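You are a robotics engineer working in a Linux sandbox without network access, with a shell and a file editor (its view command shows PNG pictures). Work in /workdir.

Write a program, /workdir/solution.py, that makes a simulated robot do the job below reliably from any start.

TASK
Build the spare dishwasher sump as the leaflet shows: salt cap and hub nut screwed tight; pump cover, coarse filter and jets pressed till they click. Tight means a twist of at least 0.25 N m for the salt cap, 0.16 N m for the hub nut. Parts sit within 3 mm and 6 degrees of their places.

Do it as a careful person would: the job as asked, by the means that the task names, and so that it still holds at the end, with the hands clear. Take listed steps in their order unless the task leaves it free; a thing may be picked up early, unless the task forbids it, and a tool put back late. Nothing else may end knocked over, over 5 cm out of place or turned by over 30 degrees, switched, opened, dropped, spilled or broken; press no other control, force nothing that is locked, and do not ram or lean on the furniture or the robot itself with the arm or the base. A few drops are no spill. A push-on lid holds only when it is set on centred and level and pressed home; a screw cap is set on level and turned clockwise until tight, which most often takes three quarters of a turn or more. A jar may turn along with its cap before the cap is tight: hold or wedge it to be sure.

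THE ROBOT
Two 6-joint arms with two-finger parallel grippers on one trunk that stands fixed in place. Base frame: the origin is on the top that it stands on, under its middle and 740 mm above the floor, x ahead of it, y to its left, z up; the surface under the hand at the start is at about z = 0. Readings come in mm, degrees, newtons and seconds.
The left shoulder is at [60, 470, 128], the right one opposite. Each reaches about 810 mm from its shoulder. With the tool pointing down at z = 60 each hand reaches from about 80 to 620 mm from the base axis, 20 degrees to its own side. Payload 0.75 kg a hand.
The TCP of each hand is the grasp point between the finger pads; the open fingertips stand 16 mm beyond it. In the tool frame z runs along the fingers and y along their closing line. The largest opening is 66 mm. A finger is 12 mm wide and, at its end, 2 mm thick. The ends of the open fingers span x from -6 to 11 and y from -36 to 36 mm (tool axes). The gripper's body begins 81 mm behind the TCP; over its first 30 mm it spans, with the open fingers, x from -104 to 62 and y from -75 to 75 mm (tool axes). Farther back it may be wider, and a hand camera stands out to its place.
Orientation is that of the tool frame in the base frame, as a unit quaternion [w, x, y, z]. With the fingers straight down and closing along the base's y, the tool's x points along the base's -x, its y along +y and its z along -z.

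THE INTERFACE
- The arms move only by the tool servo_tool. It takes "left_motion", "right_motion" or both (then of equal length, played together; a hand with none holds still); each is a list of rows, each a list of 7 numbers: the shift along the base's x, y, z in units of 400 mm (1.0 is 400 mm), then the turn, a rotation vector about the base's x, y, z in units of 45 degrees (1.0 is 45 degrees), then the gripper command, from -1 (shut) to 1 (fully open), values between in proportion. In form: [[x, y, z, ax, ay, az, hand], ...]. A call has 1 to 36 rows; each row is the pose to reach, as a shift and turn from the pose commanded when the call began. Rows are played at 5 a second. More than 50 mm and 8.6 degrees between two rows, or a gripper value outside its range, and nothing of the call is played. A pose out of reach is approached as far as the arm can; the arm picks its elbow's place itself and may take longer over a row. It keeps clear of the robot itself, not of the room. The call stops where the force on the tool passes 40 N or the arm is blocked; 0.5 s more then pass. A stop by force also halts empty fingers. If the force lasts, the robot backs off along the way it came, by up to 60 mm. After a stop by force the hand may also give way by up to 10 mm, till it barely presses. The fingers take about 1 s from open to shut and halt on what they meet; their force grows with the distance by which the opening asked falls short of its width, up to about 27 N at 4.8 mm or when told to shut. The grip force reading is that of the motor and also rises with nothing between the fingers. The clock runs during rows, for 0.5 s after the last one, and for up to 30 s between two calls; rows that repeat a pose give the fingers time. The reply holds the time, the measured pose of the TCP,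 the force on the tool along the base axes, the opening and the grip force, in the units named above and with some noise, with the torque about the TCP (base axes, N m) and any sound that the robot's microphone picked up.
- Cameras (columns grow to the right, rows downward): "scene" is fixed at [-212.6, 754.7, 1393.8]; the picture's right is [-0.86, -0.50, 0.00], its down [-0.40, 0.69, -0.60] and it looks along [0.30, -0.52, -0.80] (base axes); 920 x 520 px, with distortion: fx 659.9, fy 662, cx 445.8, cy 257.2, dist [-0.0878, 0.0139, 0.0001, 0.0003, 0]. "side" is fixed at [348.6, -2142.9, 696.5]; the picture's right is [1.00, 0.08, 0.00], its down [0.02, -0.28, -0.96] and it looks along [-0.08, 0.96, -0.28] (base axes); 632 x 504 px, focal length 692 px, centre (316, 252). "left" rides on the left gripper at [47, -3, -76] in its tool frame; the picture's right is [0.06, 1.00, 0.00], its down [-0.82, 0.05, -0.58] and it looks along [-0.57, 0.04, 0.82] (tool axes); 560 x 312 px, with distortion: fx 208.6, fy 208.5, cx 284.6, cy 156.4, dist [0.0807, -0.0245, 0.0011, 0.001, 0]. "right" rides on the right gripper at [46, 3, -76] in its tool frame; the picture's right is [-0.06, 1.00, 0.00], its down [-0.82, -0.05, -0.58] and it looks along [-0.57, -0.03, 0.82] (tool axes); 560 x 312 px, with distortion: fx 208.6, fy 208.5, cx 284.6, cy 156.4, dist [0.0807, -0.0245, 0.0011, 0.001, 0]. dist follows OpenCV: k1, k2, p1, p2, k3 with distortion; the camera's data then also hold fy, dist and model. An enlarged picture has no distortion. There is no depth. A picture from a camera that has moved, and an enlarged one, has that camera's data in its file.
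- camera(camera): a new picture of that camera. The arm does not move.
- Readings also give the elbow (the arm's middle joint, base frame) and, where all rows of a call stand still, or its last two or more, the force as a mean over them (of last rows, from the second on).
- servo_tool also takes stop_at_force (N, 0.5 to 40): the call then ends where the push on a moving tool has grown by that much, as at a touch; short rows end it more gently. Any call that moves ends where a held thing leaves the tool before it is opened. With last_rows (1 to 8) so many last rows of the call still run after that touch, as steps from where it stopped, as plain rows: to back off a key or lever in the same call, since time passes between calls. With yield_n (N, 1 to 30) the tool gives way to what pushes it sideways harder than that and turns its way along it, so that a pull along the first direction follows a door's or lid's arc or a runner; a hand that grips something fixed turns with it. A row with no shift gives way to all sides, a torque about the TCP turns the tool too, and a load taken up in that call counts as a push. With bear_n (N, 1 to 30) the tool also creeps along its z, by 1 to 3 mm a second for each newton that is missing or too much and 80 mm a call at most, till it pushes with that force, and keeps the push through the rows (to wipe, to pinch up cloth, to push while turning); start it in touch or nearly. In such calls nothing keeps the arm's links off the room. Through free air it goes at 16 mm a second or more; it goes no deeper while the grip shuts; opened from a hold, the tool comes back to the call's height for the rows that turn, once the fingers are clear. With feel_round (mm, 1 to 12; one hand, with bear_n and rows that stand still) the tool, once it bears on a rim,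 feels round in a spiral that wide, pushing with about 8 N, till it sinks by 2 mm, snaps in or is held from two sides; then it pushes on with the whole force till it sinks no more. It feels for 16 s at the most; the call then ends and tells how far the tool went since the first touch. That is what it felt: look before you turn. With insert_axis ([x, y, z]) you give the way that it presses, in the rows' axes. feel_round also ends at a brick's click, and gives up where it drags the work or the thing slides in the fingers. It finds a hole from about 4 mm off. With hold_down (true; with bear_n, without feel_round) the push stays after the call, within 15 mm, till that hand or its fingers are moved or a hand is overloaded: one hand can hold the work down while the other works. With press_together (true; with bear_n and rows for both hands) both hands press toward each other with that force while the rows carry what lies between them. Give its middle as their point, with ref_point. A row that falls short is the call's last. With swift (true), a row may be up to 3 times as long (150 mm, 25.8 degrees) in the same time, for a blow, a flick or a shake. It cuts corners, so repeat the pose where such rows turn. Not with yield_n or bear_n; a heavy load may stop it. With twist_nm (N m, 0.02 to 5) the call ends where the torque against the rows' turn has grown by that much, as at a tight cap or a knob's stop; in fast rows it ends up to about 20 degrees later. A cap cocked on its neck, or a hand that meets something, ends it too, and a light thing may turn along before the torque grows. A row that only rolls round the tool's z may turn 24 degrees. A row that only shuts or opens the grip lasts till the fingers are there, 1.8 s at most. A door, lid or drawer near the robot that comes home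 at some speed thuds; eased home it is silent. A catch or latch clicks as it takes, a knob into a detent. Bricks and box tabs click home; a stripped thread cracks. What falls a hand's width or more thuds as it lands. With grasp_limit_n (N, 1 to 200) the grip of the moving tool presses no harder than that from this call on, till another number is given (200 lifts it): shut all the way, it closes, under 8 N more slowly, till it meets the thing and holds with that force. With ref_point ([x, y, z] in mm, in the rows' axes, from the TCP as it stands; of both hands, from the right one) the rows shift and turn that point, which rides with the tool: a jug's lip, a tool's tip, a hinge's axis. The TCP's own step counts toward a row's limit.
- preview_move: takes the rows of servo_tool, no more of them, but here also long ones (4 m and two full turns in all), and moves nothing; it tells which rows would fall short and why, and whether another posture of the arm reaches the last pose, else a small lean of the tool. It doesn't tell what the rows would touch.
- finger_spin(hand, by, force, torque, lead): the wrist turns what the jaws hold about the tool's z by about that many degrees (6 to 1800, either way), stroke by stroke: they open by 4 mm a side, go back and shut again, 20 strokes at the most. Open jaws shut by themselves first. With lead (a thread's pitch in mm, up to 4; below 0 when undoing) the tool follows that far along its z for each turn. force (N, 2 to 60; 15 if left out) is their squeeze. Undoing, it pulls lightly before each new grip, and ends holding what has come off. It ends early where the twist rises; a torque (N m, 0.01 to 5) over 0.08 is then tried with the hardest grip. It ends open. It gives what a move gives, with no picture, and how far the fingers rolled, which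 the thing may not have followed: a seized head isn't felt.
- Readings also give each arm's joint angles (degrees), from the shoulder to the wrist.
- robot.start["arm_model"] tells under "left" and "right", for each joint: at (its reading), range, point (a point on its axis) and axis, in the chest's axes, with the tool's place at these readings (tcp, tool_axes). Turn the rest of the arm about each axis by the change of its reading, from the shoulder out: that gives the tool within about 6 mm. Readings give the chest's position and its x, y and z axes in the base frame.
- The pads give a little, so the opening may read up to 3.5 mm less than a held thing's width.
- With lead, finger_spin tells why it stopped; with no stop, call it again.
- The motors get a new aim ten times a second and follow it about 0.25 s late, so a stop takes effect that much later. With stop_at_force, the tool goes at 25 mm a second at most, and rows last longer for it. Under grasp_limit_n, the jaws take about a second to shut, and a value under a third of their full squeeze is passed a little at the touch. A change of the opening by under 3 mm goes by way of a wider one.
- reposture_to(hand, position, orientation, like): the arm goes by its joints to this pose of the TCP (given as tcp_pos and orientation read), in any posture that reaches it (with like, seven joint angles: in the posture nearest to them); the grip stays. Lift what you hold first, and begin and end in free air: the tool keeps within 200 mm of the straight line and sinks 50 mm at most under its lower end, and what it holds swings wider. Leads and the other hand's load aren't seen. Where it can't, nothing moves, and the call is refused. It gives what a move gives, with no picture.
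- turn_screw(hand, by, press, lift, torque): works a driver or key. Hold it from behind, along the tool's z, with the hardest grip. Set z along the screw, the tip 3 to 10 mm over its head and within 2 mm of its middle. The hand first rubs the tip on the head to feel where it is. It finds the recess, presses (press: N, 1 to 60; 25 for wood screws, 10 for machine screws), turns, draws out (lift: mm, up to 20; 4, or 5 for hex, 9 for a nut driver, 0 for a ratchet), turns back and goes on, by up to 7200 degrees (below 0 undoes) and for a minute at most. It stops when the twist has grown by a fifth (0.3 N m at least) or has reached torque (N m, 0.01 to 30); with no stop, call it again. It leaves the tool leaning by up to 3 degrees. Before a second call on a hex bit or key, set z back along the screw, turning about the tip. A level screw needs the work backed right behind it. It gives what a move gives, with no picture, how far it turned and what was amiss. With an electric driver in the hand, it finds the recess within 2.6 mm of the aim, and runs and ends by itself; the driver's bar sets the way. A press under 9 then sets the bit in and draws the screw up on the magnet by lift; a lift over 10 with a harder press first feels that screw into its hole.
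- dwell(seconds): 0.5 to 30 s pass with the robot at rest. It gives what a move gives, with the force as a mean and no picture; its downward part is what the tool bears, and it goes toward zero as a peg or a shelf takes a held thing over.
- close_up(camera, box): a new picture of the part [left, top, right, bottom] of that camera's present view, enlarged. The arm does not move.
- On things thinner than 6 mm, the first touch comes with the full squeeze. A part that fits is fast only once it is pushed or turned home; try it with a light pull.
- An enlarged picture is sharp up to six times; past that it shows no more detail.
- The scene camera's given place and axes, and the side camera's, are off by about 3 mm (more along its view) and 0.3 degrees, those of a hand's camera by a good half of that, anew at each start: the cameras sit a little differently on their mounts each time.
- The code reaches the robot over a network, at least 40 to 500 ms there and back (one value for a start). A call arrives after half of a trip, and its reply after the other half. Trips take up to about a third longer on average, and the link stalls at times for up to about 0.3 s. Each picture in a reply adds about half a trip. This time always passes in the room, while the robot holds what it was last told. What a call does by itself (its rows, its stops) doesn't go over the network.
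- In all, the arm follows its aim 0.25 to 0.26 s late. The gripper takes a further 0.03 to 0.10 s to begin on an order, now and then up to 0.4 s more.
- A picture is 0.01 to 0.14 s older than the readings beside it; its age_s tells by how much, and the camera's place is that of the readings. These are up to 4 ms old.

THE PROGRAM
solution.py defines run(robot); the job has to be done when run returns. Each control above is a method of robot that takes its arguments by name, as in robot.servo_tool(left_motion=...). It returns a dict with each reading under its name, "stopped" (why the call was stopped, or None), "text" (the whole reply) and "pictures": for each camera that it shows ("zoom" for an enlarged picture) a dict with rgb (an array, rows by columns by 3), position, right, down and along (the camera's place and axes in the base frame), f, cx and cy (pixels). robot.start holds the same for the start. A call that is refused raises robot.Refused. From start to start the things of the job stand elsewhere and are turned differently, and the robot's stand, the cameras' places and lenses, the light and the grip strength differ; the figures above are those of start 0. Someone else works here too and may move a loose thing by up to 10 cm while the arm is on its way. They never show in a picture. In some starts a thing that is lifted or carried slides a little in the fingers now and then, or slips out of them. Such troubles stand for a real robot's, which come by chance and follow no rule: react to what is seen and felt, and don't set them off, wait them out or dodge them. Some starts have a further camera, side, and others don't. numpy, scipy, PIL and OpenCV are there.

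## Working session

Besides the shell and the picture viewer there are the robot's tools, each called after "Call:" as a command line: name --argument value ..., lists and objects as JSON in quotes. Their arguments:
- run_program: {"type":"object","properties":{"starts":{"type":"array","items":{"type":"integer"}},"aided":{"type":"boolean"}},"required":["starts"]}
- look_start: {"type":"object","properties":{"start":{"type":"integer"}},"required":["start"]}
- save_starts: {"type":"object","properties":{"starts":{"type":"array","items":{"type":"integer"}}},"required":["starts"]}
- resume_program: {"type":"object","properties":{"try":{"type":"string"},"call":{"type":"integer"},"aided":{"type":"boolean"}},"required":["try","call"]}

Start 0 reads:
clock: 0.0
left_tcp_pos: [395.7, 470.0, 203.6]
left_orientation: [-0.006, 0.003, 1.0, 0.001]
left_force: [-0.4, 0.6, 0.2]
left_torque: [-0.03, 0.05, -0.01]
left_finger_gap: 66.0
left_gripper_force: 0.1
left_joint angles: [0.1, -3.8, 0.0, 99.1, -0.1, 85.4, -0.2]
left_elbow: [98.7, 469.7, 430.5]
right_tcp_pos: [265.7, -383.8, 313.7]
right_orientation: [-0.005, 0.0, 1.0, -0.003]
right_force: [-0.3, -0.2, -0.5]
right_torque: [0.01, -0.03, -0.01]
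right_finger_gap: 66.1
right_gripper_force: 0.1
right_joint angles: [22.8, -23.0, 0.0, 96.3, -0.1, 107.4, 22.7]
right_elbow: [4.0, -495.0, 426.5]
chest position: [0.0, 0.1, 128.0]
chest axes: [[1.0, 0.0004, 0.0], [-0.0004, 1.0, 0.0], [0.0, 0.0, 1.0]]
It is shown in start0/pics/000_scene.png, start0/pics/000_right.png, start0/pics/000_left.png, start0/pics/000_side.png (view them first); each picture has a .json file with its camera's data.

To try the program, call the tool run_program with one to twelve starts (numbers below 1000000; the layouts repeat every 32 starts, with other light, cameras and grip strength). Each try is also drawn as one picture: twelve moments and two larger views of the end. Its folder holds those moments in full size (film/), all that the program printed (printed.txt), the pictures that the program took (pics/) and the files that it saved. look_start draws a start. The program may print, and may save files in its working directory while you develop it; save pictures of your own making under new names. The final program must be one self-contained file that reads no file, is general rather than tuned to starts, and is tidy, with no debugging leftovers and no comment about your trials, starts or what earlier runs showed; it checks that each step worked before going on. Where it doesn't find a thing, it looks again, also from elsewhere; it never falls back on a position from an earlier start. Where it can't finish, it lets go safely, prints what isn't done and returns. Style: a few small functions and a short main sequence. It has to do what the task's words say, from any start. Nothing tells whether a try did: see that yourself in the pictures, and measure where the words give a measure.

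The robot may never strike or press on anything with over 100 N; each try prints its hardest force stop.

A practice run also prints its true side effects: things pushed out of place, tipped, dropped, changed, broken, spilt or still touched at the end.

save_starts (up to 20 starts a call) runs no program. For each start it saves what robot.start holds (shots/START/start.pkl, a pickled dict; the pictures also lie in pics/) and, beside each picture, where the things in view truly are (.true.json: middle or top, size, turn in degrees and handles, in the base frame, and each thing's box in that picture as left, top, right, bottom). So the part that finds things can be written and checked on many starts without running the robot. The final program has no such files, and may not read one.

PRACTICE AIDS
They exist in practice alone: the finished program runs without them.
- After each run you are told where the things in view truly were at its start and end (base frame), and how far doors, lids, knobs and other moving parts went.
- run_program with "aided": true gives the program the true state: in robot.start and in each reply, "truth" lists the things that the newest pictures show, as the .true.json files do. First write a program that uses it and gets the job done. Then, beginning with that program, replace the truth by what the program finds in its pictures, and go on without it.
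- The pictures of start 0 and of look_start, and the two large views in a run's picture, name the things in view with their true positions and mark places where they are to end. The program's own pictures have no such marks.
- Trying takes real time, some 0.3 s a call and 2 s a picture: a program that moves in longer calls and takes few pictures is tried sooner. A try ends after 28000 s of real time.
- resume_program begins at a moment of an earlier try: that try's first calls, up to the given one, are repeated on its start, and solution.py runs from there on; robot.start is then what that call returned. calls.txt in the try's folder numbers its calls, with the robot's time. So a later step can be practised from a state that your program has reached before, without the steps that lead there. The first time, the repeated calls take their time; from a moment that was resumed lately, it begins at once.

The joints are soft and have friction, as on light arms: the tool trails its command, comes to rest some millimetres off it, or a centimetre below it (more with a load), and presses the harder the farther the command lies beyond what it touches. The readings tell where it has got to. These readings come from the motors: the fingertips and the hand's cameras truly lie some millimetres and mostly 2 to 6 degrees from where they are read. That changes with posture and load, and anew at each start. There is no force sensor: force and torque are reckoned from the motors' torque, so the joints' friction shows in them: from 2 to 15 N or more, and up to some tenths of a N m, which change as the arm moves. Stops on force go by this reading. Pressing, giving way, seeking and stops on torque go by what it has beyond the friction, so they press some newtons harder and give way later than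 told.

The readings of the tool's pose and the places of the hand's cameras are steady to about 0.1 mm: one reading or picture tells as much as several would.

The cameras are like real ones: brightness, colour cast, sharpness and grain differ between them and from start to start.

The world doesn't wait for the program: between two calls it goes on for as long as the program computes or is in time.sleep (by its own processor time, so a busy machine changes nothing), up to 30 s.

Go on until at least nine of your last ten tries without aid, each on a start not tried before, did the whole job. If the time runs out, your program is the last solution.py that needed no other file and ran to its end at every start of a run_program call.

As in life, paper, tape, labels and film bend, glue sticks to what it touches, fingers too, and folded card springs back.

```bash
cd /workdir; ls -laR . | head -60; nproc; free -g; python3 --version
```

```text
.:
total 16
drwxr-xr-x  4 agent agent 4096 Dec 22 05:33 .
drwxr-xr-x 22 root  root  4096 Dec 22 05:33 ..
drwxr-xr-x  2 agent agent 4096 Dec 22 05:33 pics
drwxr-xr-x  3 agent agent 4096 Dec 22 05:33 start0

./pics:
total 8
drwxr-xr-x 2 agent agent 4096 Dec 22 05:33 .
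drwxr-xr-x 4 agent agent 4096 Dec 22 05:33 ..

./start0:
total 12
drwxr-xr-x 3 agent agent 4096 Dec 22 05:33 .
drwxr-xr-x 4 agent agent 4096 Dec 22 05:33 ..
drwxr-xr-x 2 agent agent 4096 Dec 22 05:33 pics

./start0/pics:
total 1540
drwxr-xr-x 2 agent agent   4096 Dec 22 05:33 .
drwxr-xr-x 3 agent agent   4096 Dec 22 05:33 ..
-rw-r--r-- 1 agent agent    271 Jan  1  1970 000_left.json
-rw-r--r-- 1 agent agent 211824 Jan  1  1970 000_left.png
-rw-r--r-- 1 agent agent    275 Jan  1  1970 000_right.json
-rw-r--r-- 1 agent agent 244355 Jan  1  1970 000_right.png
-rw-r--r-- 1 agent agent    276 Jan  1  1970 000_scene.json
-rw-r--r-- 1 agent agent 667786 Jan  1  1970 000_scene.png
-rw-r--r-- 1 agent agent    196 Jan  1  1970 000_side.json
-rw-r--r-- 1 agent agent 419418 Jan  1  1970 000_side.png
2
               total        used        free      shared  buff/cache   available
Mem:               3           0           3           0           0           3
Swap:              0           0           0
Python 3.13.15
```

View /workdir/start0/pics/000_scene.png

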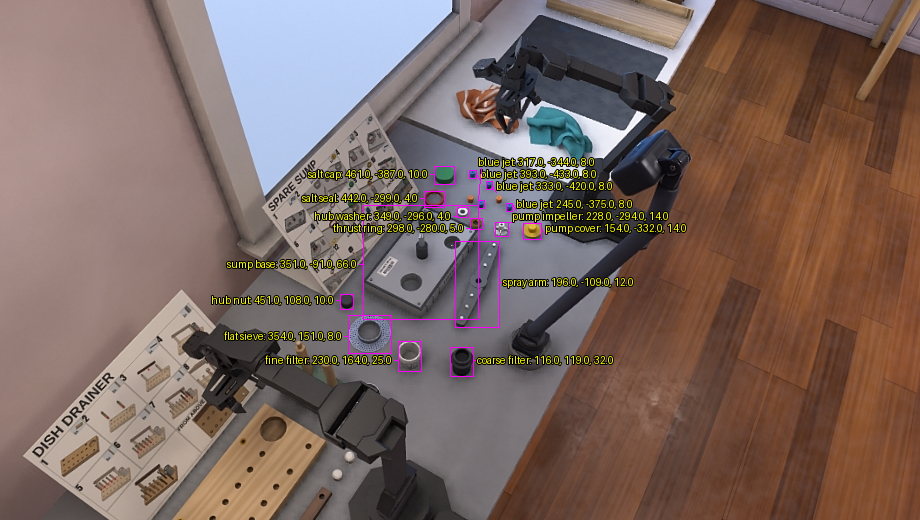

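View /workdir/start0/pics/000_right.png

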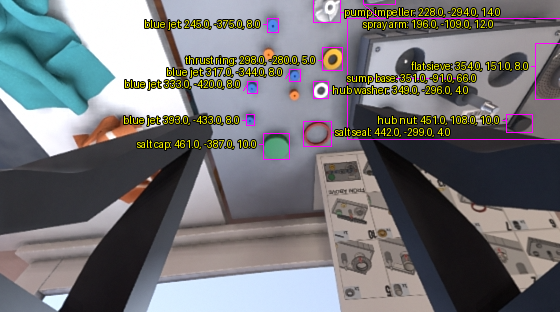

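View /workdir/start0/pics/000_left.png

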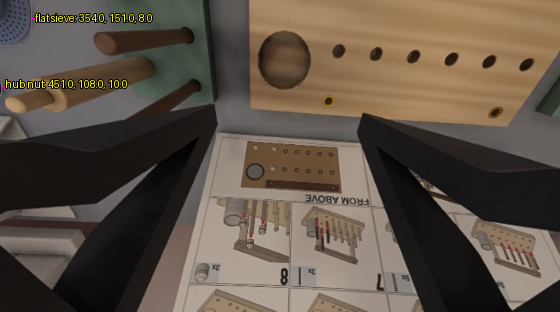

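View /workdir/start0/pics/000_side.png

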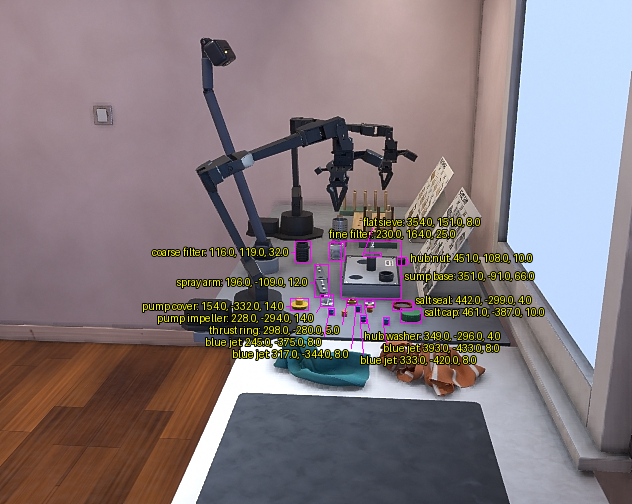

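Call:
save_starts --starts '[0,1,2,3,4,5,6,7,8,9,10,11,12,13,14,15]'

```text
shots/0: start.pkl, pics/000_scene.true.json, pics/000_right.true.json, pics/000_left.true.json, pics/000_side.true.json
shots/1: start.pkl, pics/000_scene.true.json, pics/000_right.true.json, pics/000_left.true.json, pics/000_side.true.json
shots/2: start.pkl, pics/000_scene.true.json, pics/000_right.true.json, pics/000_left.true.json, pics/000_side.true.json
shots/3: start.pkl, pics/000_scene.true.json, pics/000_right.true.json, pics/000_left.true.json, pics/000_side.true.json
shots/4: start.pkl, pics/000_scene.true.json, pics/000_right.true.json, pics/000_left.true.json, pics/000_side.true.json
shots/5: start.pkl, pics/000_scene.true.json, pics/000_right.true.json, pics/000_left.true.json, pics/000_side.true.json
shots/6: start.pkl, pics/000_scene.true.json, pics/000_right.true.json, pics/000_left.true.json, pics/000_side.true.json
shots/7: start.pkl, pics/000_scene.true.json, pics/000_right.true.json, pics/000_left.true.json, pics/000_side.true.json
shots/8: start.pkl, pics/000_scene.true.json, pics/000_right.true.json, pics/000_left.true.json, pics/000_side.true.json
shots/9: start.pkl, pics/000_scene.true.json, pics/000_right.true.json, pics/000_left.true.json, pics/000_side.true.json
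shots/10: start.pkl, pics/000_scene.true.json, pics/000_right.true.json, pics/000_left.true.json, pics/000_side.true.json
shots/11: start.pkl, pics/000_scene.true.json, pics/000_right.true.json, pics/000_left.true.json, pics/000_side.true.json
shots/12: start.pkl, pics/000_scene.true.json, pics/000_right.true.json, pics/000_left.true.json, pics/000_side.true.json
shots/13: start.pkl, pics/000_scene.true.json, pics/000_right.true.json, pics/000_left.true.json, pics/000_side.true.json
shots/14: start.pkl, pics/000_scene.true.json, pics/000_right.true.json, pics/000_left.true.json, pics/000_side.true.json
shots/15: start.pkl, pics/000_scene.true.json, pics/000_right.true.json, pics/000_left.true.json, pics/000_side.true.json
```

```bash
cd /workdir; cat start0/pics/*.json; pip list 2>/dev/null
```

```text
{"position": [348.9, 466.0, 280.5], "right": [-0.0547, 0.9985, 0.0028], "down": [0.8237, 0.0436, 0.5653], "along": [0.5643, 0.0332, -0.8248], "f": 208.6, "cx": 284.6, "cy": 156.4, "fy": 208.5, "dist": [0.0807, -0.0245, 0.0011, 0.001, 0], "model": "radial", "age_s": 0.04}{"position": [219.7, -381.2, 390.6], "right": [0.0592, 0.9982, -0.0066], "down": [0.8227, -0.0452, 0.5667], "along": [0.5654, -0.0389, -0.8239], "f": 208.6, "cx": 284.6, "cy": 156.4, "fy": 208.5, "dist": [0.0807, -0.0245, 0.0011, 0.001, 0], "model": "radial", "age_s": 0.055}{"position": [-212.6, 754.7, 1393.8], "right": [-0.8638, -0.5038, 0.0], "down": [-0.4039, 0.6926, -0.5976], "along": [0.3011, -0.5163, -0.8018], "f": 659.9, "cx": 445.8, "cy": 257.2, "fy": 662.0, "dist": [-0.0878, 0.0139, 0.0001, 0.0003, 0], "model": "radial", "age_s": 0.036}{"position": [348.6, -2142.9, 696.5], "right": [0.9967, 0.0808, 0.0], "down": [0.0225, -0.2773, -0.9605], "along": [-0.0776, 0.9574, -0.2782], "f": 692.4, "cx": 316.0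, "cy": 252.0, "age_s": 0.026}
```

Call:
save_starts --starts '[16,17,18,19,20,21,22,23,24,25,26,27,28,29,30,31]'

```text
shots/16: start.pkl, pics/000_scene.true.json, pics/000_right.true.json, pics/000_left.true.json, pics/000_side.true.json
shots/17: start.pkl, pics/000_scene.true.json, pics/000_right.true.json, pics/000_left.true.json, pics/000_side.true.json
shots/18: start.pkl, pics/000_scene.true.json, pics/000_right.true.json, pics/000_left.true.json, pics/000_side.true.json
shots/19: start.pkl, pics/000_scene.true.json, pics/000_right.true.json, pics/000_left.true.json, pics/000_side.true.json
shots/20: start.pkl, pics/000_scene.true.json, pics/000_right.true.json, pics/000_left.true.json, pics/000_side.true.json
shots/21: start.pkl, pics/000_scene.true.json, pics/000_right.true.json, pics/000_left.true.json, pics/000_side.true.json
shots/22: start.pkl, pics/000_scene.true.json, pics/000_right.true.json, pics/000_left.true.json, pics/000_side.true.json
shots/23: start.pkl, pics/000_scene.true.json, pics/000_right.true.json, pics/000_left.true.json, pics/000_side.true.json
shots/24: start.pkl, pics/000_scene.true.json, pics/000_right.true.json, pics/000_left.true.json, pics/000_side.true.json
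shots/25: start.pkl, pics/000_scene.true.json, pics/000_right.true.json, pics/000_left.true.json, pics/000_side.true.json
shots/26: start.pkl, pics/000_scene.true.json, pics/000_right.true.json, pics/000_left.true.json, pics/000_side.true.json
shots/27: start.pkl, pics/000_scene.true.json, pics/000_right.true.json, pics/000_left.true.json, pics/000_side.true.json
shots/28: start.pkl, pics/000_scene.true.json, pics/000_right.true.json, pics/000_left.true.json, pics/000_side.true.json
shots/29: start.pkl, pics/000_scene.true.json, pics/000_right.true.json, pics/000_left.true.json, pics/000_side.true.json
shots/30: start.pkl, pics/000_scene.true.json, pics/000_right.true.json, pics/000_left.true.json, pics/000_side.true.json
shots/31: start.pkl, pics/000_scene.true.json, pics/000_right.true.json, pics/000_left.true.json, pics/000_side.true.json
```

```bash
cd /workdir; mkdir -p tmp; cat > tmp/lay.py <<'E'
import pickle,json,numpy as np,cv2
ims=[]
for s in range(32):
    S=pickle.load(open(f'shots/{s}/start.pkl','rb'))
    T=json.load(open(f'shots/{s}/pics/000_scene.true.json'))['things']
    p=S['pictures']['scene']
    print(s,list(S['pictures']),p['rgb'].shape,p['position'],p['f'],S['pictures']['right']['rgb'].shape,S['pictures']['right']['f'],S['left_tcp_pos'],S['right_tcp_pos'],S['chest position'])
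    print('   ',' | '.join(f"{t['name']} {t['centre'][0]:.0f},{t['centre'][1]:.0f},{t['centre'][2]:.0f} y{t['yaw']:.0f}" for t in T))
    ims.append(cv2.resize(p['rgb'],(690,390),interpolation=cv2.INTER_AREA))
for k in range(4):
    a=ims[k*8:k*8+8]+[ims[0]*0]
    m=np.vstack([np.hstack(a[i*3:i*3+3]) for i in range(3)])
    cv2.imwrite(f'tmp/m{k}.png',m[...,::-1])
E
python3 tmp/lay.py
```

```text
0 ['scene', 'right', 'left', 'side'] (520, 920, 3) [-212.6  754.7 1393.8] 659.9 (312, 560, 3) 208.6 [395.7, 470.0, 203.6] [265.7, -383.8, 313.7] [0.0, 0.1, 128.0]
    sump base 351,-91,66 y-90 | pump impeller 228,-294,14 y-71 | fine filter 230,164,25 y-88 | flat sieve 354,151,8 y-102 | salt seal 442,-299,4 y-91 | thrust ring 298,-280,5 y-74 | spray arm 196,-109,12 y-81 | hub washer 349,-296,4 y-93 | pump cover 154,-332,14 y-126 | coarse filter 116,119,32 y-127 | salt cap 461,-387,10 y-68 | hub nut 451,108,10 y-90 | blue jet 245,-375,8 y-107 | blue jet 393,-433,8 y-54 | blue jet 317,-344,8 y-78 | blue jet 333,-420,8 y-54
1 ['scene', 'right', 'left', 'side'] (520, 920, 3) [ 281.   612.8 1223.2] 659.9 (312, 560, 3) 208.6 [396.2, 470.8, 251.7] [307.2, -363.9, 257.6] [0.0, 0.1, 128.2]
    sump base 376,-88,66 y-85 | pump impeller 170,-280,14 y-87 | fine filter 180,96,25 y-71 | flat sieve 342,166,8 y-105 | salt seal 431,-289,4 y-89 | thrust ring 275,-280,5 y-87 | spray arm 188,-96,12 y-106 | hub washer 327,-276,4 y-103 | pump cover 191,-356,14 y-73 | coarse filter 180,221,32 y-93 | salt cap 491,-381,10 y-127 | hub nut 447,98,10 y-86 | blue jet 274,-349,8 y-98 | blue jet 256,-384,8 y-98 | blue jet 329,-347,8 y-77 | blue jet 319,-391,8 y-55
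2 ['scene', 'right', 'left', 'side'] (520, 920, 3) [ 640.6  610.7 1459.2] 659.9 (312, 560, 3) 208.6 [396.3, 470.4, 253.1] [314.9, -328.6, 258.6] [0.1, 0.1, 128.2]
    sump base 372,-94,66 y-86 | pump impeller 216,-257,14 y-115 | fine filter 185,139,25 y-126 | flat sieve 332,143,8 y-95 | salt seal 435,-309,4 y-101 | thrust ring 309,-299,5 y-87 | spray arm 166,-71,12 y-78 | hub washer 365,-299,4 y-87 | pump cover 141,-250,14 y-87 | coarse filter 205,227,32 y-78 | salt cap 456,-417,10 y-101 | hub nut 454,105,10 y-106 | blue jet 184,-311,8 y-103 | blue jet 215,-400,8 y-76 | blue jet 252,-371,8 y-121 | blue jet 295,-411,8 y-99
3 ['scene', 'right', 'left', 'side'] (520, 920, 3) [-236.3  527.1 1567.3] 659.9 (312, 560, 3) 208.6 [395.2, 469.4, 203.4] [323.8, -408.8, 330.1] [0.1, -0.1, 127.9]
    sump base 361,-80,66 y-89 | pump impeller 230,-339,14 y-92 | fine filter 126,67,25 y-117 | flat sieve 350,205,8 y-99 | salt seal 433,-281,4 y-87 | thrust ring 314,-271,5 y-69 | spray arm 166,-122,12 y-89 | hub washer 366,-259,4 y-92 | pump cover 115,-317,14 y-62 | coarse filter 211,193,32 y-81 | salt cap 501,-377,10 y-63 | hub nut 450,157,10 y-128 | blue jet 282,-320,8 y-85 | blue jet 177,-368,8 y-110 | blue jet 262,-284,8 y-90 | blue jet 300,-367,8 y-113
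4 ['scene', 'right', 'left', 'side'] (520, 920, 3) [-612.7  717.8 1526.4] 659.9 (312, 560, 3) 208.6 [395.0, 469.8, 203.5] [325.3, -407.0, 320.8] [0.0, -0.2, 128.0]
    sump base 383,-94,66 y-91 | pump impeller 233,-278,14 y-57 | fine filter 160,84,25 y-79 | flat sieve 350,183,8 y-106 | salt seal 434,-288,4 y-80 | thrust ring 319,-286,5 y-95 | spray arm 244,-69,12 y-96 | hub washer 372,-294,4 y-93 | pump cover 142,-260,14 y-101 | coarse filter 216,207,32 y-59 | salt cap 489,-374,10 y-101 | hub nut 457,139,10 y-86 | blue jet 288,-347,8 y-82 | blue jet 237,-344,8 y-110 | blue jet 417,-353,8 y-86 | blue jet 277,-402,8 y-72
5 ['scene', 'right', 'left', 'side'] (520, 920, 3) [-386.1  624.6 1554.1] 659.9 (312, 560, 3) 208.6 [395.1, 469.7, 203.2] [323.5, -391.3, 341.7] [0.1, -0.2, 128.0]
    sump base 336,-81,66 y-90 | pump impeller 216,-311,14 y-120 | fine filter 210,146,25 y-89 | flat sieve 406,195,8 y-80 | salt seal 430,-284,4 y-98 | thrust ring 280,-286,5 y-87 | spray arm 161,-68,12 y-88 | hub washer 454,-209,4 y-98 | pump cover 128,-330,14 y-69 | coarse filter 281,228,32 y-65 | salt cap 487,-376,10 y-78 | hub nut 455,82,10 y-90 | blue jet 165,-231,8 y-100 | blue jet 417,-366,8 y-129 | blue jet 339,-319,8 y-103 | blue jet 292,-421,8 y-73
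6 ['scene', 'right', 'left', 'side'] (520, 920, 3) [-437.2  835.2 1408.3] 659.9 (312, 560, 3) 208.6 [396.9, 470.9, 303.9] [327.1, -362.1, 310.5] [0.1, 0.0, 128.0]
    sump base 329,-83,66 y-90 | pump impeller 200,-296,14 y-85 | fine filter 196,92,25 y-83 | flat sieve 358,184,8 y-101 | salt seal 425,-274,4 y-88 | thrust ring 302,-282,5 y-85 | spray arm 189,-91,12 y-94 | hub washer 446,-184,4 y-92 | pump cover 178,-371,14 y-79 | coarse filter 228,208,32 y-94 | salt cap 521,-394,10 y-94 | hub nut 460,103,10 y-87 | blue jet 246,-376,8 y-88 | blue jet 269,-328,8 y-67 | blue jet 366,-296,8 y-70 | blue jet 319,-337,8 y-103
7 ['scene', 'right', 'left', 'side'] (520, 920, 3) [ 412.7  560.7 1150.8] 648.2 (312, 560, 3) 208.6 [395.8, 469.5, 254.4] [323.1, -401.0, 260.4] [-0.1, -0.0, 128.1]
    sump base 368,-95,66 y-86 | pump impeller 222,-276,14 y-67 | fine filter 227,117,25 y-95 | flat sieve 382,196,8 y-76 | salt seal 445,-290,4 y-90 | thrust ring 286,-293,5 y-86 | spray arm 163,-92,12 y-87 | hub washer 375,-289,4 y-83 | pump cover 86,-315,14 y-128 | coarse filter 125,110,32 y-108 | salt cap 558,-372,10 y-90 | hub nut 360,91,10 y-102 | blue jet 331,-295,8 y-72 | blue jet 156,-372,8 y-81 | blue jet 204,-330,8 y-99 | blue jet 308,-423,8 y-68
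8 ['scene', 'right', 'left', 'side'] (520, 920, 3) [-200.   663.  1463.9] 659.9 (312, 560, 3) 208.6 [395.9, 470.6, 260.5] [299.5, -359.2, 266.8] [0.0, -0.2, 128.1]
    sump base 363,-95,66 y-93 | pump impeller 224,-280,14 y-102 | fine filter 234,160,25 y-89 | flat sieve 362,170,8 y-103 | salt seal 433,-319,4 y-80 | thrust ring 310,-283,5 y-93 | spray arm 194,-88,12 y-75 | hub washer 358,-301,4 y-88 | pump cover 161,-366,14 y-78 | coarse filter 91,90,32 y-100 | salt cap 523,-386,10 y-75 | hub nut 457,139,10 y-95 | blue jet 228,-341,8 y-74 | blue jet 231,-395,8 y-110 | blue jet 296,-336,8 y-75 | blue jet 284,-391,8 y-87
9 ['scene', 'right', 'left', 'side'] (520, 920, 3) [ 662.7  253.1 1108. ] 604.3 (312, 560, 3) 208.6 [395.5, 469.9, 203.5] [358.5, -405.9, 324.0] [0.0, 0.0, 128.1]
    sump base 386,-87,66 y-88 | pump impeller 165,-279,14 y-70 | fine filter 139,91,25 y-114 | flat sieve 352,192,8 y-70 | salt seal 447,-329,4 y-91 | thrust ring 310,-280,5 y-99 | spray arm 247,-72,12 y-86 | hub washer 363,-285,4 y-90 | pump cover 91,-282,14 y-77 | coarse filter 183,213,32 y-72 | salt cap 463,-418,10 y-84 | hub nut 455,100,10 y-90 | blue jet 259,-250,8 y-87 | blue jet 253,-301,8 y-119 | blue jet 237,-350,8 y-63 | blue jet 449,-269,8 y-104
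10 ['scene', 'right', 'left', 'side'] (520, 920, 3) [-342.4  807.7 1390. ] 659.9 (312, 560, 3) 208.6 [395.8, 469.9, 244.2] [258.2, -367.1, 250.6] [0.0, -0.0, 128.0]
    sump base 351,-83,66 y-86 | pump impeller 210,-275,14 y-67 | fine filter 197,139,25 y-90 | flat sieve 337,183,8 y-107 | salt seal 436,-293,4 y-79 | thrust ring 291,-288,5 y-84 | spray arm 189,-67,12 y-94 | hub washer 368,-280,4 y-88 | pump cover 130,-265,14 y-101 | coarse filter 109,136,32 y-56 | salt cap 510,-384,10 y-56 | hub nut 439,145,10 y-102 | blue jet 267,-334,8 y-104 | blue jet 377,-420,8 y-94 | blue jet 439,-356,8 y-82 | blue jet 303,-414,8 y-82
11 ['scene', 'right', 'left', 'side'] (520, 920, 3) [-635.4  753.9 1528.6] 659.9 (312, 560, 3) 208.6 [396.2, 470.1, 265.0] [259.9, -371.3, 271.6] [-0.0, -0.1, 127.8]
    sump base 382,-80,66 y-88 | pump impeller 200,-279,14 y-67 | fine filter 231,125,25 y-73 | flat sieve 360,145,8 y-94 | salt seal 433,-292,4 y-90 | thrust ring 282,-283,5 y-76 | spray arm 221,-100,12 y-100 | hub washer 357,-296,4 y-92 | pump cover 168,-361,14 y-110 | coarse filter 111,86,32 y-96 | salt cap 460,-412,10 y-100 | hub nut 452,137,10 y-70 | blue jet 238,-359,8 y-93 | blue jet 270,-402,8 y-63 | blue jet 325,-350,8 y-84 | blue jet 284,-328,8 y-77
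12 ['scene', 'right', 'left', 'side'] (520, 920, 3) [ 641.   103.7 1237.3] 653.5 (312, 560, 3) 208.6 [395.9, 470.5, 251.6] [333.9, -481.3, 257.5] [-0.1, -0.2, 128.0]
    sump base 347,-94,66 y-94 | pump impeller 129,-240,14 y-123 | fine filter 218,147,25 y-122 | flat sieve 340,209,8 y-71 | salt seal 438,-329,4 y-96 | thrust ring 308,-289,5 y-83 | spray arm 203,-104,12 y-90 | hub washer 366,-292,4 y-88 | pump cover 209,-357,14 y-75 | coarse filter 202,236,32 y-73 | salt cap 531,-373,10 y-79 | hub nut 379,109,10 y-98 | blue jet 230,-283,8 y-99 | blue jet 269,-412,8 y-68 | blue jet 416,-272,8 y-106 | blue jet 454,-411,8 y-61
13 ['scene', 'right', 'left', 'side'] (520, 920, 3) [-269.2  584.2 1553.7] 659.9 (312, 560, 3) 208.6 [395.4, 470.5, 203.7] [265.6, -323.6, 336.2] [-0.0, 0.0, 128.0]
    sump base 375,-81,66 y-93 | pump impeller 90,-148,14 y-105 | fine filter 200,140,25 y-95 | flat sieve 339,197,8 y-67 | salt seal 441,-304,4 y-94 | thrust ring 308,-279,5 y-96 | spray arm 182,-69,12 y-76 | hub washer 379,-289,4 y-87 | pump cover 143,-251,14 y-90 | coarse filter 126,180,32 y-81 | salt cap 442,-398,10 y-71 | hub nut 455,102,10 y-92 | blue jet 246,-327,8 y-91 | blue jet 191,-319,8 y-85 | blue jet 284,-370,8 y-114 | blue jet 317,-411,8 y-92
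14 ['scene', 'right', 'left', 'side'] (520, 920, 3) [ 132.1  741.3 1211.2] 659.9 (312, 560, 3) 208.6 [395.3, 469.4, 203.2] [328.6, -414.4, 341.6] [0.1, 0.1, 128.0]
    sump base 374,-88,66 y-93 | pump impeller 216,-323,14 y-113 | fine filter 175,116,25 y-77 | flat sieve 340,202,8 y-88 | salt seal 445,-290,4 y-90 | thrust ring 313,-286,5 y-110 | spray arm 158,-69,12 y-81 | hub washer 380,-286,4 y-89 | pump cover 95,-309,14 y-100 | coarse filter 149,194,32 y-75 | salt cap 455,-376,10 y-74 | hub nut 381,102,10 y-92 | blue jet 163,-252,8 y-108 | blue jet 202,-401,8 y-68 | blue jet 305,-346,8 y-93 | blue jet 319,-434,8 y-115
15 ['scene', 'right', 'left', 'side'] (520, 920, 3) [  84.6  706.1 1261.4] 659.9 (312, 560, 3) 208.6 [395.0, 471.1, 203.0] [275.5, -360.6, 350.0] [0.0, 0.1, 128.0]
    sump base 343,-80,66 y-92 | pump impeller 218,-280,14 y-88 | fine filter 277,133,25 y-106 | flat sieve 409,204,8 y-77 | salt seal 437,-331,4 y-89 | thrust ring 301,-291,5 y-86 | spray arm 158,-97,12 y-97 | hub washer 368,-285,4 y-64 | pump cover 185,-349,14 y-98 | coarse filter 175,199,32 y-112 | salt cap 525,-349,10 y-92 | hub nut 433,103,10 y-92 | blue jet 246,-357,8 y-68 | blue jet 342,-443,8 y-67 | blue jet 424,-265,8 y-79 | blue jet 325,-361,8 y-75
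16 ['scene', 'right', 'left', 'side'] (520, 920, 3) [-183.7  796.5 1376.9] 659.9 (312, 560, 3) 208.6 [396.8, 469.5, 300.8] [285.4, -369.0, 306.8] [-0.1, 0.2, 128.0]
    sump base 351,-86,66 y-84 | pump impeller 218,-291,14 y-95 | fine filter 168,114,25 y-107 | flat sieve 334,176,8 y-98 | salt seal 445,-290,4 y-90 | thrust ring 299,-290,5 y-87 | spray arm 171,-83,12 y-97 | hub washer 377,-285,4 y-84 | pump cover 114,-328,14 y-94 | coarse filter 196,198,32 y-83 | salt cap 451,-378,10 y-90 | hub nut 458,129,10 y-92 | blue jet 258,-346,8 y-87 | blue jet 174,-344,8 y-88 | blue jet 304,-341,8 y-103 | blue jet 333,-425,8 y-120
17 ['scene', 'right', 'left', 'side'] (520, 920, 3) [  68.8  858.3 1163.1] 659.9 (312, 560, 3) 208.6 [396.9, 469.7, 288.1] [317.5, -468.8, 294.5] [0.2, -0.0, 128.0]
    sump base 333,-97,66 y-88 | pump impeller 214,-284,14 y-77 | fine filter 184,96,25 y-78 | flat sieve 331,139,8 y-83 | salt seal 445,-290,4 y-90 | thrust ring 317,-300,5 y-89 | spray arm 165,-106,12 y-90 | hub washer 370,-290,4 y-84 | pump cover 138,-306,14 y-67 | coarse filter 216,195,32 y-112 | salt cap 451,-409,10 y-113 | hub nut 426,89,10 y-54 | blue jet 225,-345,8 y-81 | blue jet 266,-368,8 y-68 | blue jet 336,-349,8 y-97 | blue jet 273,-282,8 y-91
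18 ['scene', 'right', 'left', 'side'] (520, 920, 3) [-609.7  639.4 1577.8] 659.9 (312, 560, 3) 208.6 [397.0, 469.7, 288.5] [332.8, -410.0, 294.1] [-0.1, -0.0, 128.0]
    sump base 339,-86,66 y-92 | pump impeller 191,-274,14 y-89 | fine filter 190,101,25 y-79 | flat sieve 347,199,8 y-94 | salt seal 445,-329,4 y-92 | thrust ring 290,-267,5 y-93 | spray arm 184,-98,12 y-82 | hub washer 403,-267,4 y-92 | pump cover 182,-359,14 y-82 | coarse filter 130,194,32 y-126 | salt cap 563,-366,10 y-51 | hub nut 458,145,10 y-89 | blue jet 292,-341,8 y-114 | blue jet 335,-427,8 y-61 | blue jet 282,-382,8 y-104 | blue jet 245,-261,8 y-101
19 ['scene', 'right', 'left', 'side'] (520, 920, 3) [ 457.   631.4 1040.2] 659.9 (312, 560, 3) 208.6 [396.2, 470.9, 259.6] [364.5, -470.7, 264.2] [-0.0, -0.1, 128.0]
    sump base 375,-96,66 y-93 | pump impeller 93,-150,14 y-60 | fine filter 203,107,25 y-98 | flat sieve 335,131,8 y-90 | salt seal 428,-291,4 y-90 | thrust ring 286,-290,5 y-91 | spray arm 204,-78,12 y-89 | hub washer 343,-282,4 y-82 | pump cover 98,-232,14 y-109 | coarse filter 171,226,32 y-111 | salt cap 480,-379,10 y-99 | hub nut 431,131,10 y-74 | blue jet 206,-242,8 y-69 | blue jet 237,-312,8 y-65 | blue jet 266,-354,8 y-93 | blue jet 304,-351,8 y-83
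20 ['scene', 'right', 'left', 'side'] (520, 920, 3) [-453.7  643.4 1320.4] 659.9 (312, 560, 3) 208.6 [288.0, -2.3, 224.6] [280.8, -310.7, 343.9] [-0.1, 0.1, 128.1]
    sump base 342,-86,66 y-93 | pump impeller 238,-272,14 y-84 | fine filter 202,77,25 y-90 | flat sieve 362,172,8 y-102 | salt seal 437,-285,4 y-94 | thrust ring 309,-286,5 y-82 | spray arm 159,-118,12 y-91 | hub washer 363,-276,4 y-69 | pump cover 92,-315,14 y-58 | coarse filter 157,163,32 y-92 | salt cap 520,-376,10 y-67 | hub nut 455,100,10 y-90 | blue jet 265,-320,8 y-81 | blue jet 243,-401,8 y-59 | blue jet 324,-342,8 y-76 | blue jet 304,-389,8 y-63
21 ['scene', 'right', 'left', 'side'] (520, 920, 3) [-432.9  885.1 1359.3] 659.9 (312, 560, 3) 208.6 [396.5, 470.5, 280.1] [406.4, -436.9, 285.8] [0.1, 0.1, 127.8]
    sump base 355,-88,66 y-93 | pump impeller 228,-302,14 y-71 | fine filter 228,154,25 y-74 | flat sieve 345,158,8 y-104 | salt seal 433,-289,4 y-95 | thrust ring 298,-273,5 y-88 | spray arm 172,-76,12 y-78 | hub washer 351,-293,4 y-96 | pump cover 132,-287,14 y-84 | coarse filter 109,170,32 y-83 | salt cap 496,-372,10 y-100 | hub nut 459,110,10 y-88 | blue jet 198,-248,8 y-59 | blue jet 238,-351,8 y-66 | blue jet 436,-361,8 y-91 | blue jet 206,-394,8 y-68
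22 ['scene', 'right', 'left', 'side'] (520, 920, 3) [   5.1  684.5 1353. ] 659.9 (312, 560, 3) 208.6 [396.1, 470.9, 243.2] [309.8, -392.1, 249.1] [-0.1, -0.0, 127.9]
    sump base 382,-90,66 y-93 | pump impeller 155,-171,14 y-126 | fine filter 210,104,25 y-91 | flat sieve 339,158,8 y-105 | salt seal 431,-289,4 y-92 | thrust ring 316,-274,5 y-84 | spray arm 237,-91,12 y-95 | hub washer 367,-273,4 y-84 | pump cover 103,-313,14 y-81 | coarse filter 147,193,32 y-73 | salt cap 489,-370,10 y-100 | hub nut 439,136,10 y-108 | blue jet 270,-267,8 y-60 | blue jet 151,-247,8 y-89 | blue jet 232,-315,8 y-71 | blue jet 250,-401,8 y-96
23 ['scene', 'right', 'left', 'side'] (520, 920, 3) [-316.6  626.5 1539.1] 659.9 (312, 560, 3) 208.6 [396.2, 470.1, 270.0] [334.3, -373.1, 276.1] [-0.0, 0.1, 128.0]
    sump base 337,-80,66 y-92 | pump impeller 239,-339,14 y-101 | fine filter 172,99,25 y-89 | flat sieve 348,179,8 y-117 | salt seal 436,-321,4 y-83 | thrust ring 286,-279,5 y-78 | spray arm 169,-83,12 y-89 | hub washer 356,-281,4 y-81 | pump cover 153,-304,14 y-117 | coarse filter 157,202,32 y-85 | salt cap 523,-354,10 y-98 | hub nut 454,152,10 y-79 | blue jet 238,-260,8 y-97 | blue jet 174,-389,8 y-54 | blue jet 312,-344,8 y-67 | blue jet 250,-406,8 y-117
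24 ['scene', 'right', 'left', 'side'] (520, 920, 3) [  675.8 -1632.1   967.5] 659.9 (312, 560, 3) 208.6 [396.8, 469.6, 286.6] [251.1, -371.5, 292.1] [-0.1, -0.1, 128.1]
    sump base 355,-93,66 y-92 | pump impeller 260,-277,14 y-97 | fine filter 224,101,25 y-85 | flat sieve 350,155,8 y-99 | salt seal 433,-289,4 y-99 | thrust ring 319,-289,5 y-92 | spray arm 164,-93,12 y-74 | hub washer 365,-285,4 y-90 | pump cover 173,-364,14 y-84 | coarse filter 201,217,32 y-60 | salt cap 506,-396,10 y-56 | hub nut 450,116,10 y-100 | blue jet 415,-365,8 y-75 | blue jet 233,-396,8 y-111 | blue jet 296,-344,8 y-121 | blue jet 281,-384,8 y-91
25 ['scene', 'right', 'left', 'side'] (520, 920, 3) [-458.8  848.8 1383.3] 659.9 (312, 560, 3) 208.6 [395.3, 470.7, 203.1] [335.0, -434.6, 316.3] [0.0, 0.0, 128.1]
    sump base 345,-86,66 y-92 | pump impeller 184,-252,14 y-84 | fine filter 269,170,25 y-94 | flat sieve 379,199,8 y-93 | salt seal 434,-301,4 y-87 | thrust ring 294,-284,5 y-90 | spray arm 194,-80,12 y-98 | hub washer 341,-299,4 y-91 | pump cover 120,-272,14 y-94 | coarse filter 144,154,32 y-83 | salt cap 478,-388,10 y-105 | hub nut 422,99,10 y-84 | blue jet 195,-309,8 y-75 | blue jet 297,-367,8 y-65 | blue jet 231,-345,8 y-110 | blue jet 380,-420,8 y-107
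26 ['scene', 'right', 'left', 'side'] (520, 920, 3) [-433.7  836.6 1372.5] 659.9 (312, 560, 3) 208.6 [395.2, 471.1, 203.4] [347.1, -446.8, 319.6] [0.2, -0.0, 128.1]
    sump base 344,-86,66 y-93 | pump impeller 238,-317,14 y-102 | fine filter 196,127,25 y-115 | flat sieve 351,174,8 y-86 | salt seal 441,-324,4 y-79 | thrust ring 292,-278,5 y-87 | spray arm 161,-100,12 y-70 | hub washer 373,-290,4 y-77 | pump cover 159,-361,14 y-70 | coarse filter 202,214,32 y-71 | salt cap 524,-389,10 y-94 | hub nut 457,142,10 y-96 | blue jet 297,-320,8 y-84 | blue jet 291,-379,8 y-94 | blue jet 337,-346,8 y-87 | blue jet 359,-434,8 y-54
27 ['scene', 'right', 'left', 'side'] (520, 920, 3) [  71.8  725.1 1279.6] 659.9 (312, 560, 3) 208.6 [396.4, 470.8, 260.5] [320.7, -336.3, 266.0] [-0.1, 0.1, 127.9]
    sump base 351,-87,66 y-84 | pump impeller 189,-307,14 y-101 | fine filter 278,130,25 y-88 | flat sieve 394,207,8 y-102 | salt seal 437,-301,4 y-94 | thrust ring 299,-279,5 y-86 | spray arm 196,-94,12 y-91 | hub washer 370,-299,4 y-82 | pump cover 102,-282,14 y-88 | coarse filter 115,85,32 y-98 | salt cap 494,-393,10 y-79 | hub nut 448,108,10 y-68 | blue jet 239,-376,8 y-94 | blue jet 284,-426,8 y-116 | blue jet 333,-351,8 y-93 | blue jet 411,-390,8 y-105
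28 ['scene', 'right', 'left', 'side'] (520, 920, 3) [-210.3  656.7 1476.7] 659.9 (312, 560, 3) 208.6 [395.2, 470.8, 203.2] [327.9, -405.0, 313.3] [0.0, -0.1, 127.9]
    sump base 349,-94,66 y-88 | pump impeller 189,-313,14 y-84 | fine filter 144,58,25 y-93 | flat sieve 335,198,8 y-99 | salt seal 441,-295,4 y-97 | thrust ring 297,-298,5 y-79 | spray arm 164,-134,12 y-88 | hub washer 374,-293,4 y-88 | pump cover 110,-334,14 y-104 | coarse filter 228,193,32 y-104 | salt cap 442,-388,10 y-82 | hub nut 432,156,10 y-117 | blue jet 237,-369,8 y-76 | blue jet 282,-418,8 y-126 | blue jet 219,-235,8 y-122 | blue jet 290,-371,8 y-94
29 ['scene', 'right', 'left', 'side'] (520, 920, 3) [-389.6  730.7 1476.8] 659.9 (312, 560, 3) 208.6 [396.8, 469.7, 303.6] [376.9, -448.7, 308.4] [0.1, 0.1, 128.1]
    sump base 350,-84,66 y-88 | pump impeller 195,-258,14 y-79 | fine filter 208,119,25 y-85 | flat sieve 329,154,8 y-83 | salt seal 438,-321,4 y-78 | thrust ring 301,-272,5 y-99 | spray arm 184,-83,12 y-85 | hub washer 362,-268,4 y-79 | pump cover 152,-333,14 y-70 | coarse filter 179,210,32 y-102 | salt cap 555,-371,10 y-81 | hub nut 443,133,10 y-122 | blue jet 274,-331,8 y-99 | blue jet 287,-413,8 y-62 | blue jet 345,-310,8 y-93 | blue jet 338,-396,8 y-66
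30 ['scene', 'right', 'left', 'side'] (520, 920, 3) [587.2 590.2 943.9] 648.0 (312, 560, 3) 208.6 [396.8, 469.9, 302.4] [320.1, -472.7, 309.0] [-0.0, -0.1, 128.0]
    sump base 361,-86,66 y-93 | pump impeller 93,-189,14 y-72 | fine filter 222,122,25 y-76 | flat sieve 331,173,8 y-97 | salt seal 448,-312,4 y-89 | thrust ring 278,-277,5 y-78 | spray arm 194,-85,12 y-80 | hub washer 363,-278,4 y-62 | pump cover 192,-371,14 y-94 | coarse filter 135,133,32 y-69 | salt cap 492,-390,10 y-81 | hub nut 426,142,10 y-105 | blue jet 193,-255,8 y-64 | blue jet 289,-393,8 y-61 | blue jet 337,-350,8 y-93 | blue jet 243,-327,8 y-85
31 ['scene', 'right', 'left', 'side'] (520, 920, 3) [ 675.9  886.3 1170.8] 659.9 (312, 560, 3) 208.6 [396.5, 470.2, 282.9] [291.6, -370.3, 288.6] [-0.1, 0.2, 127.8]
    sump base 376,-83,66 y-95 | pump impeller 207,-289,14 y-88 | fine filter 253,167,25 y-73 | flat sieve 379,201,8 y-96 | salt seal 438,-326,4 y-90 | thrust ring 286,-291,5 y-90 | spray arm 185,-105,12 y-66 | hub washer 354,-273,4 y-81 | pump cover 127,-314,14 y-119 | coarse filter 120,152,32 y-60 | salt cap 522,-354,10 y-102 | hub nut 433,106,10 y-106 | blue jet 249,-335,8 y-93 | blue jet 289,-366,8 y-52 | blue jet 333,-347,8 y-84 | blue jet 458,-267,8 y-115
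```

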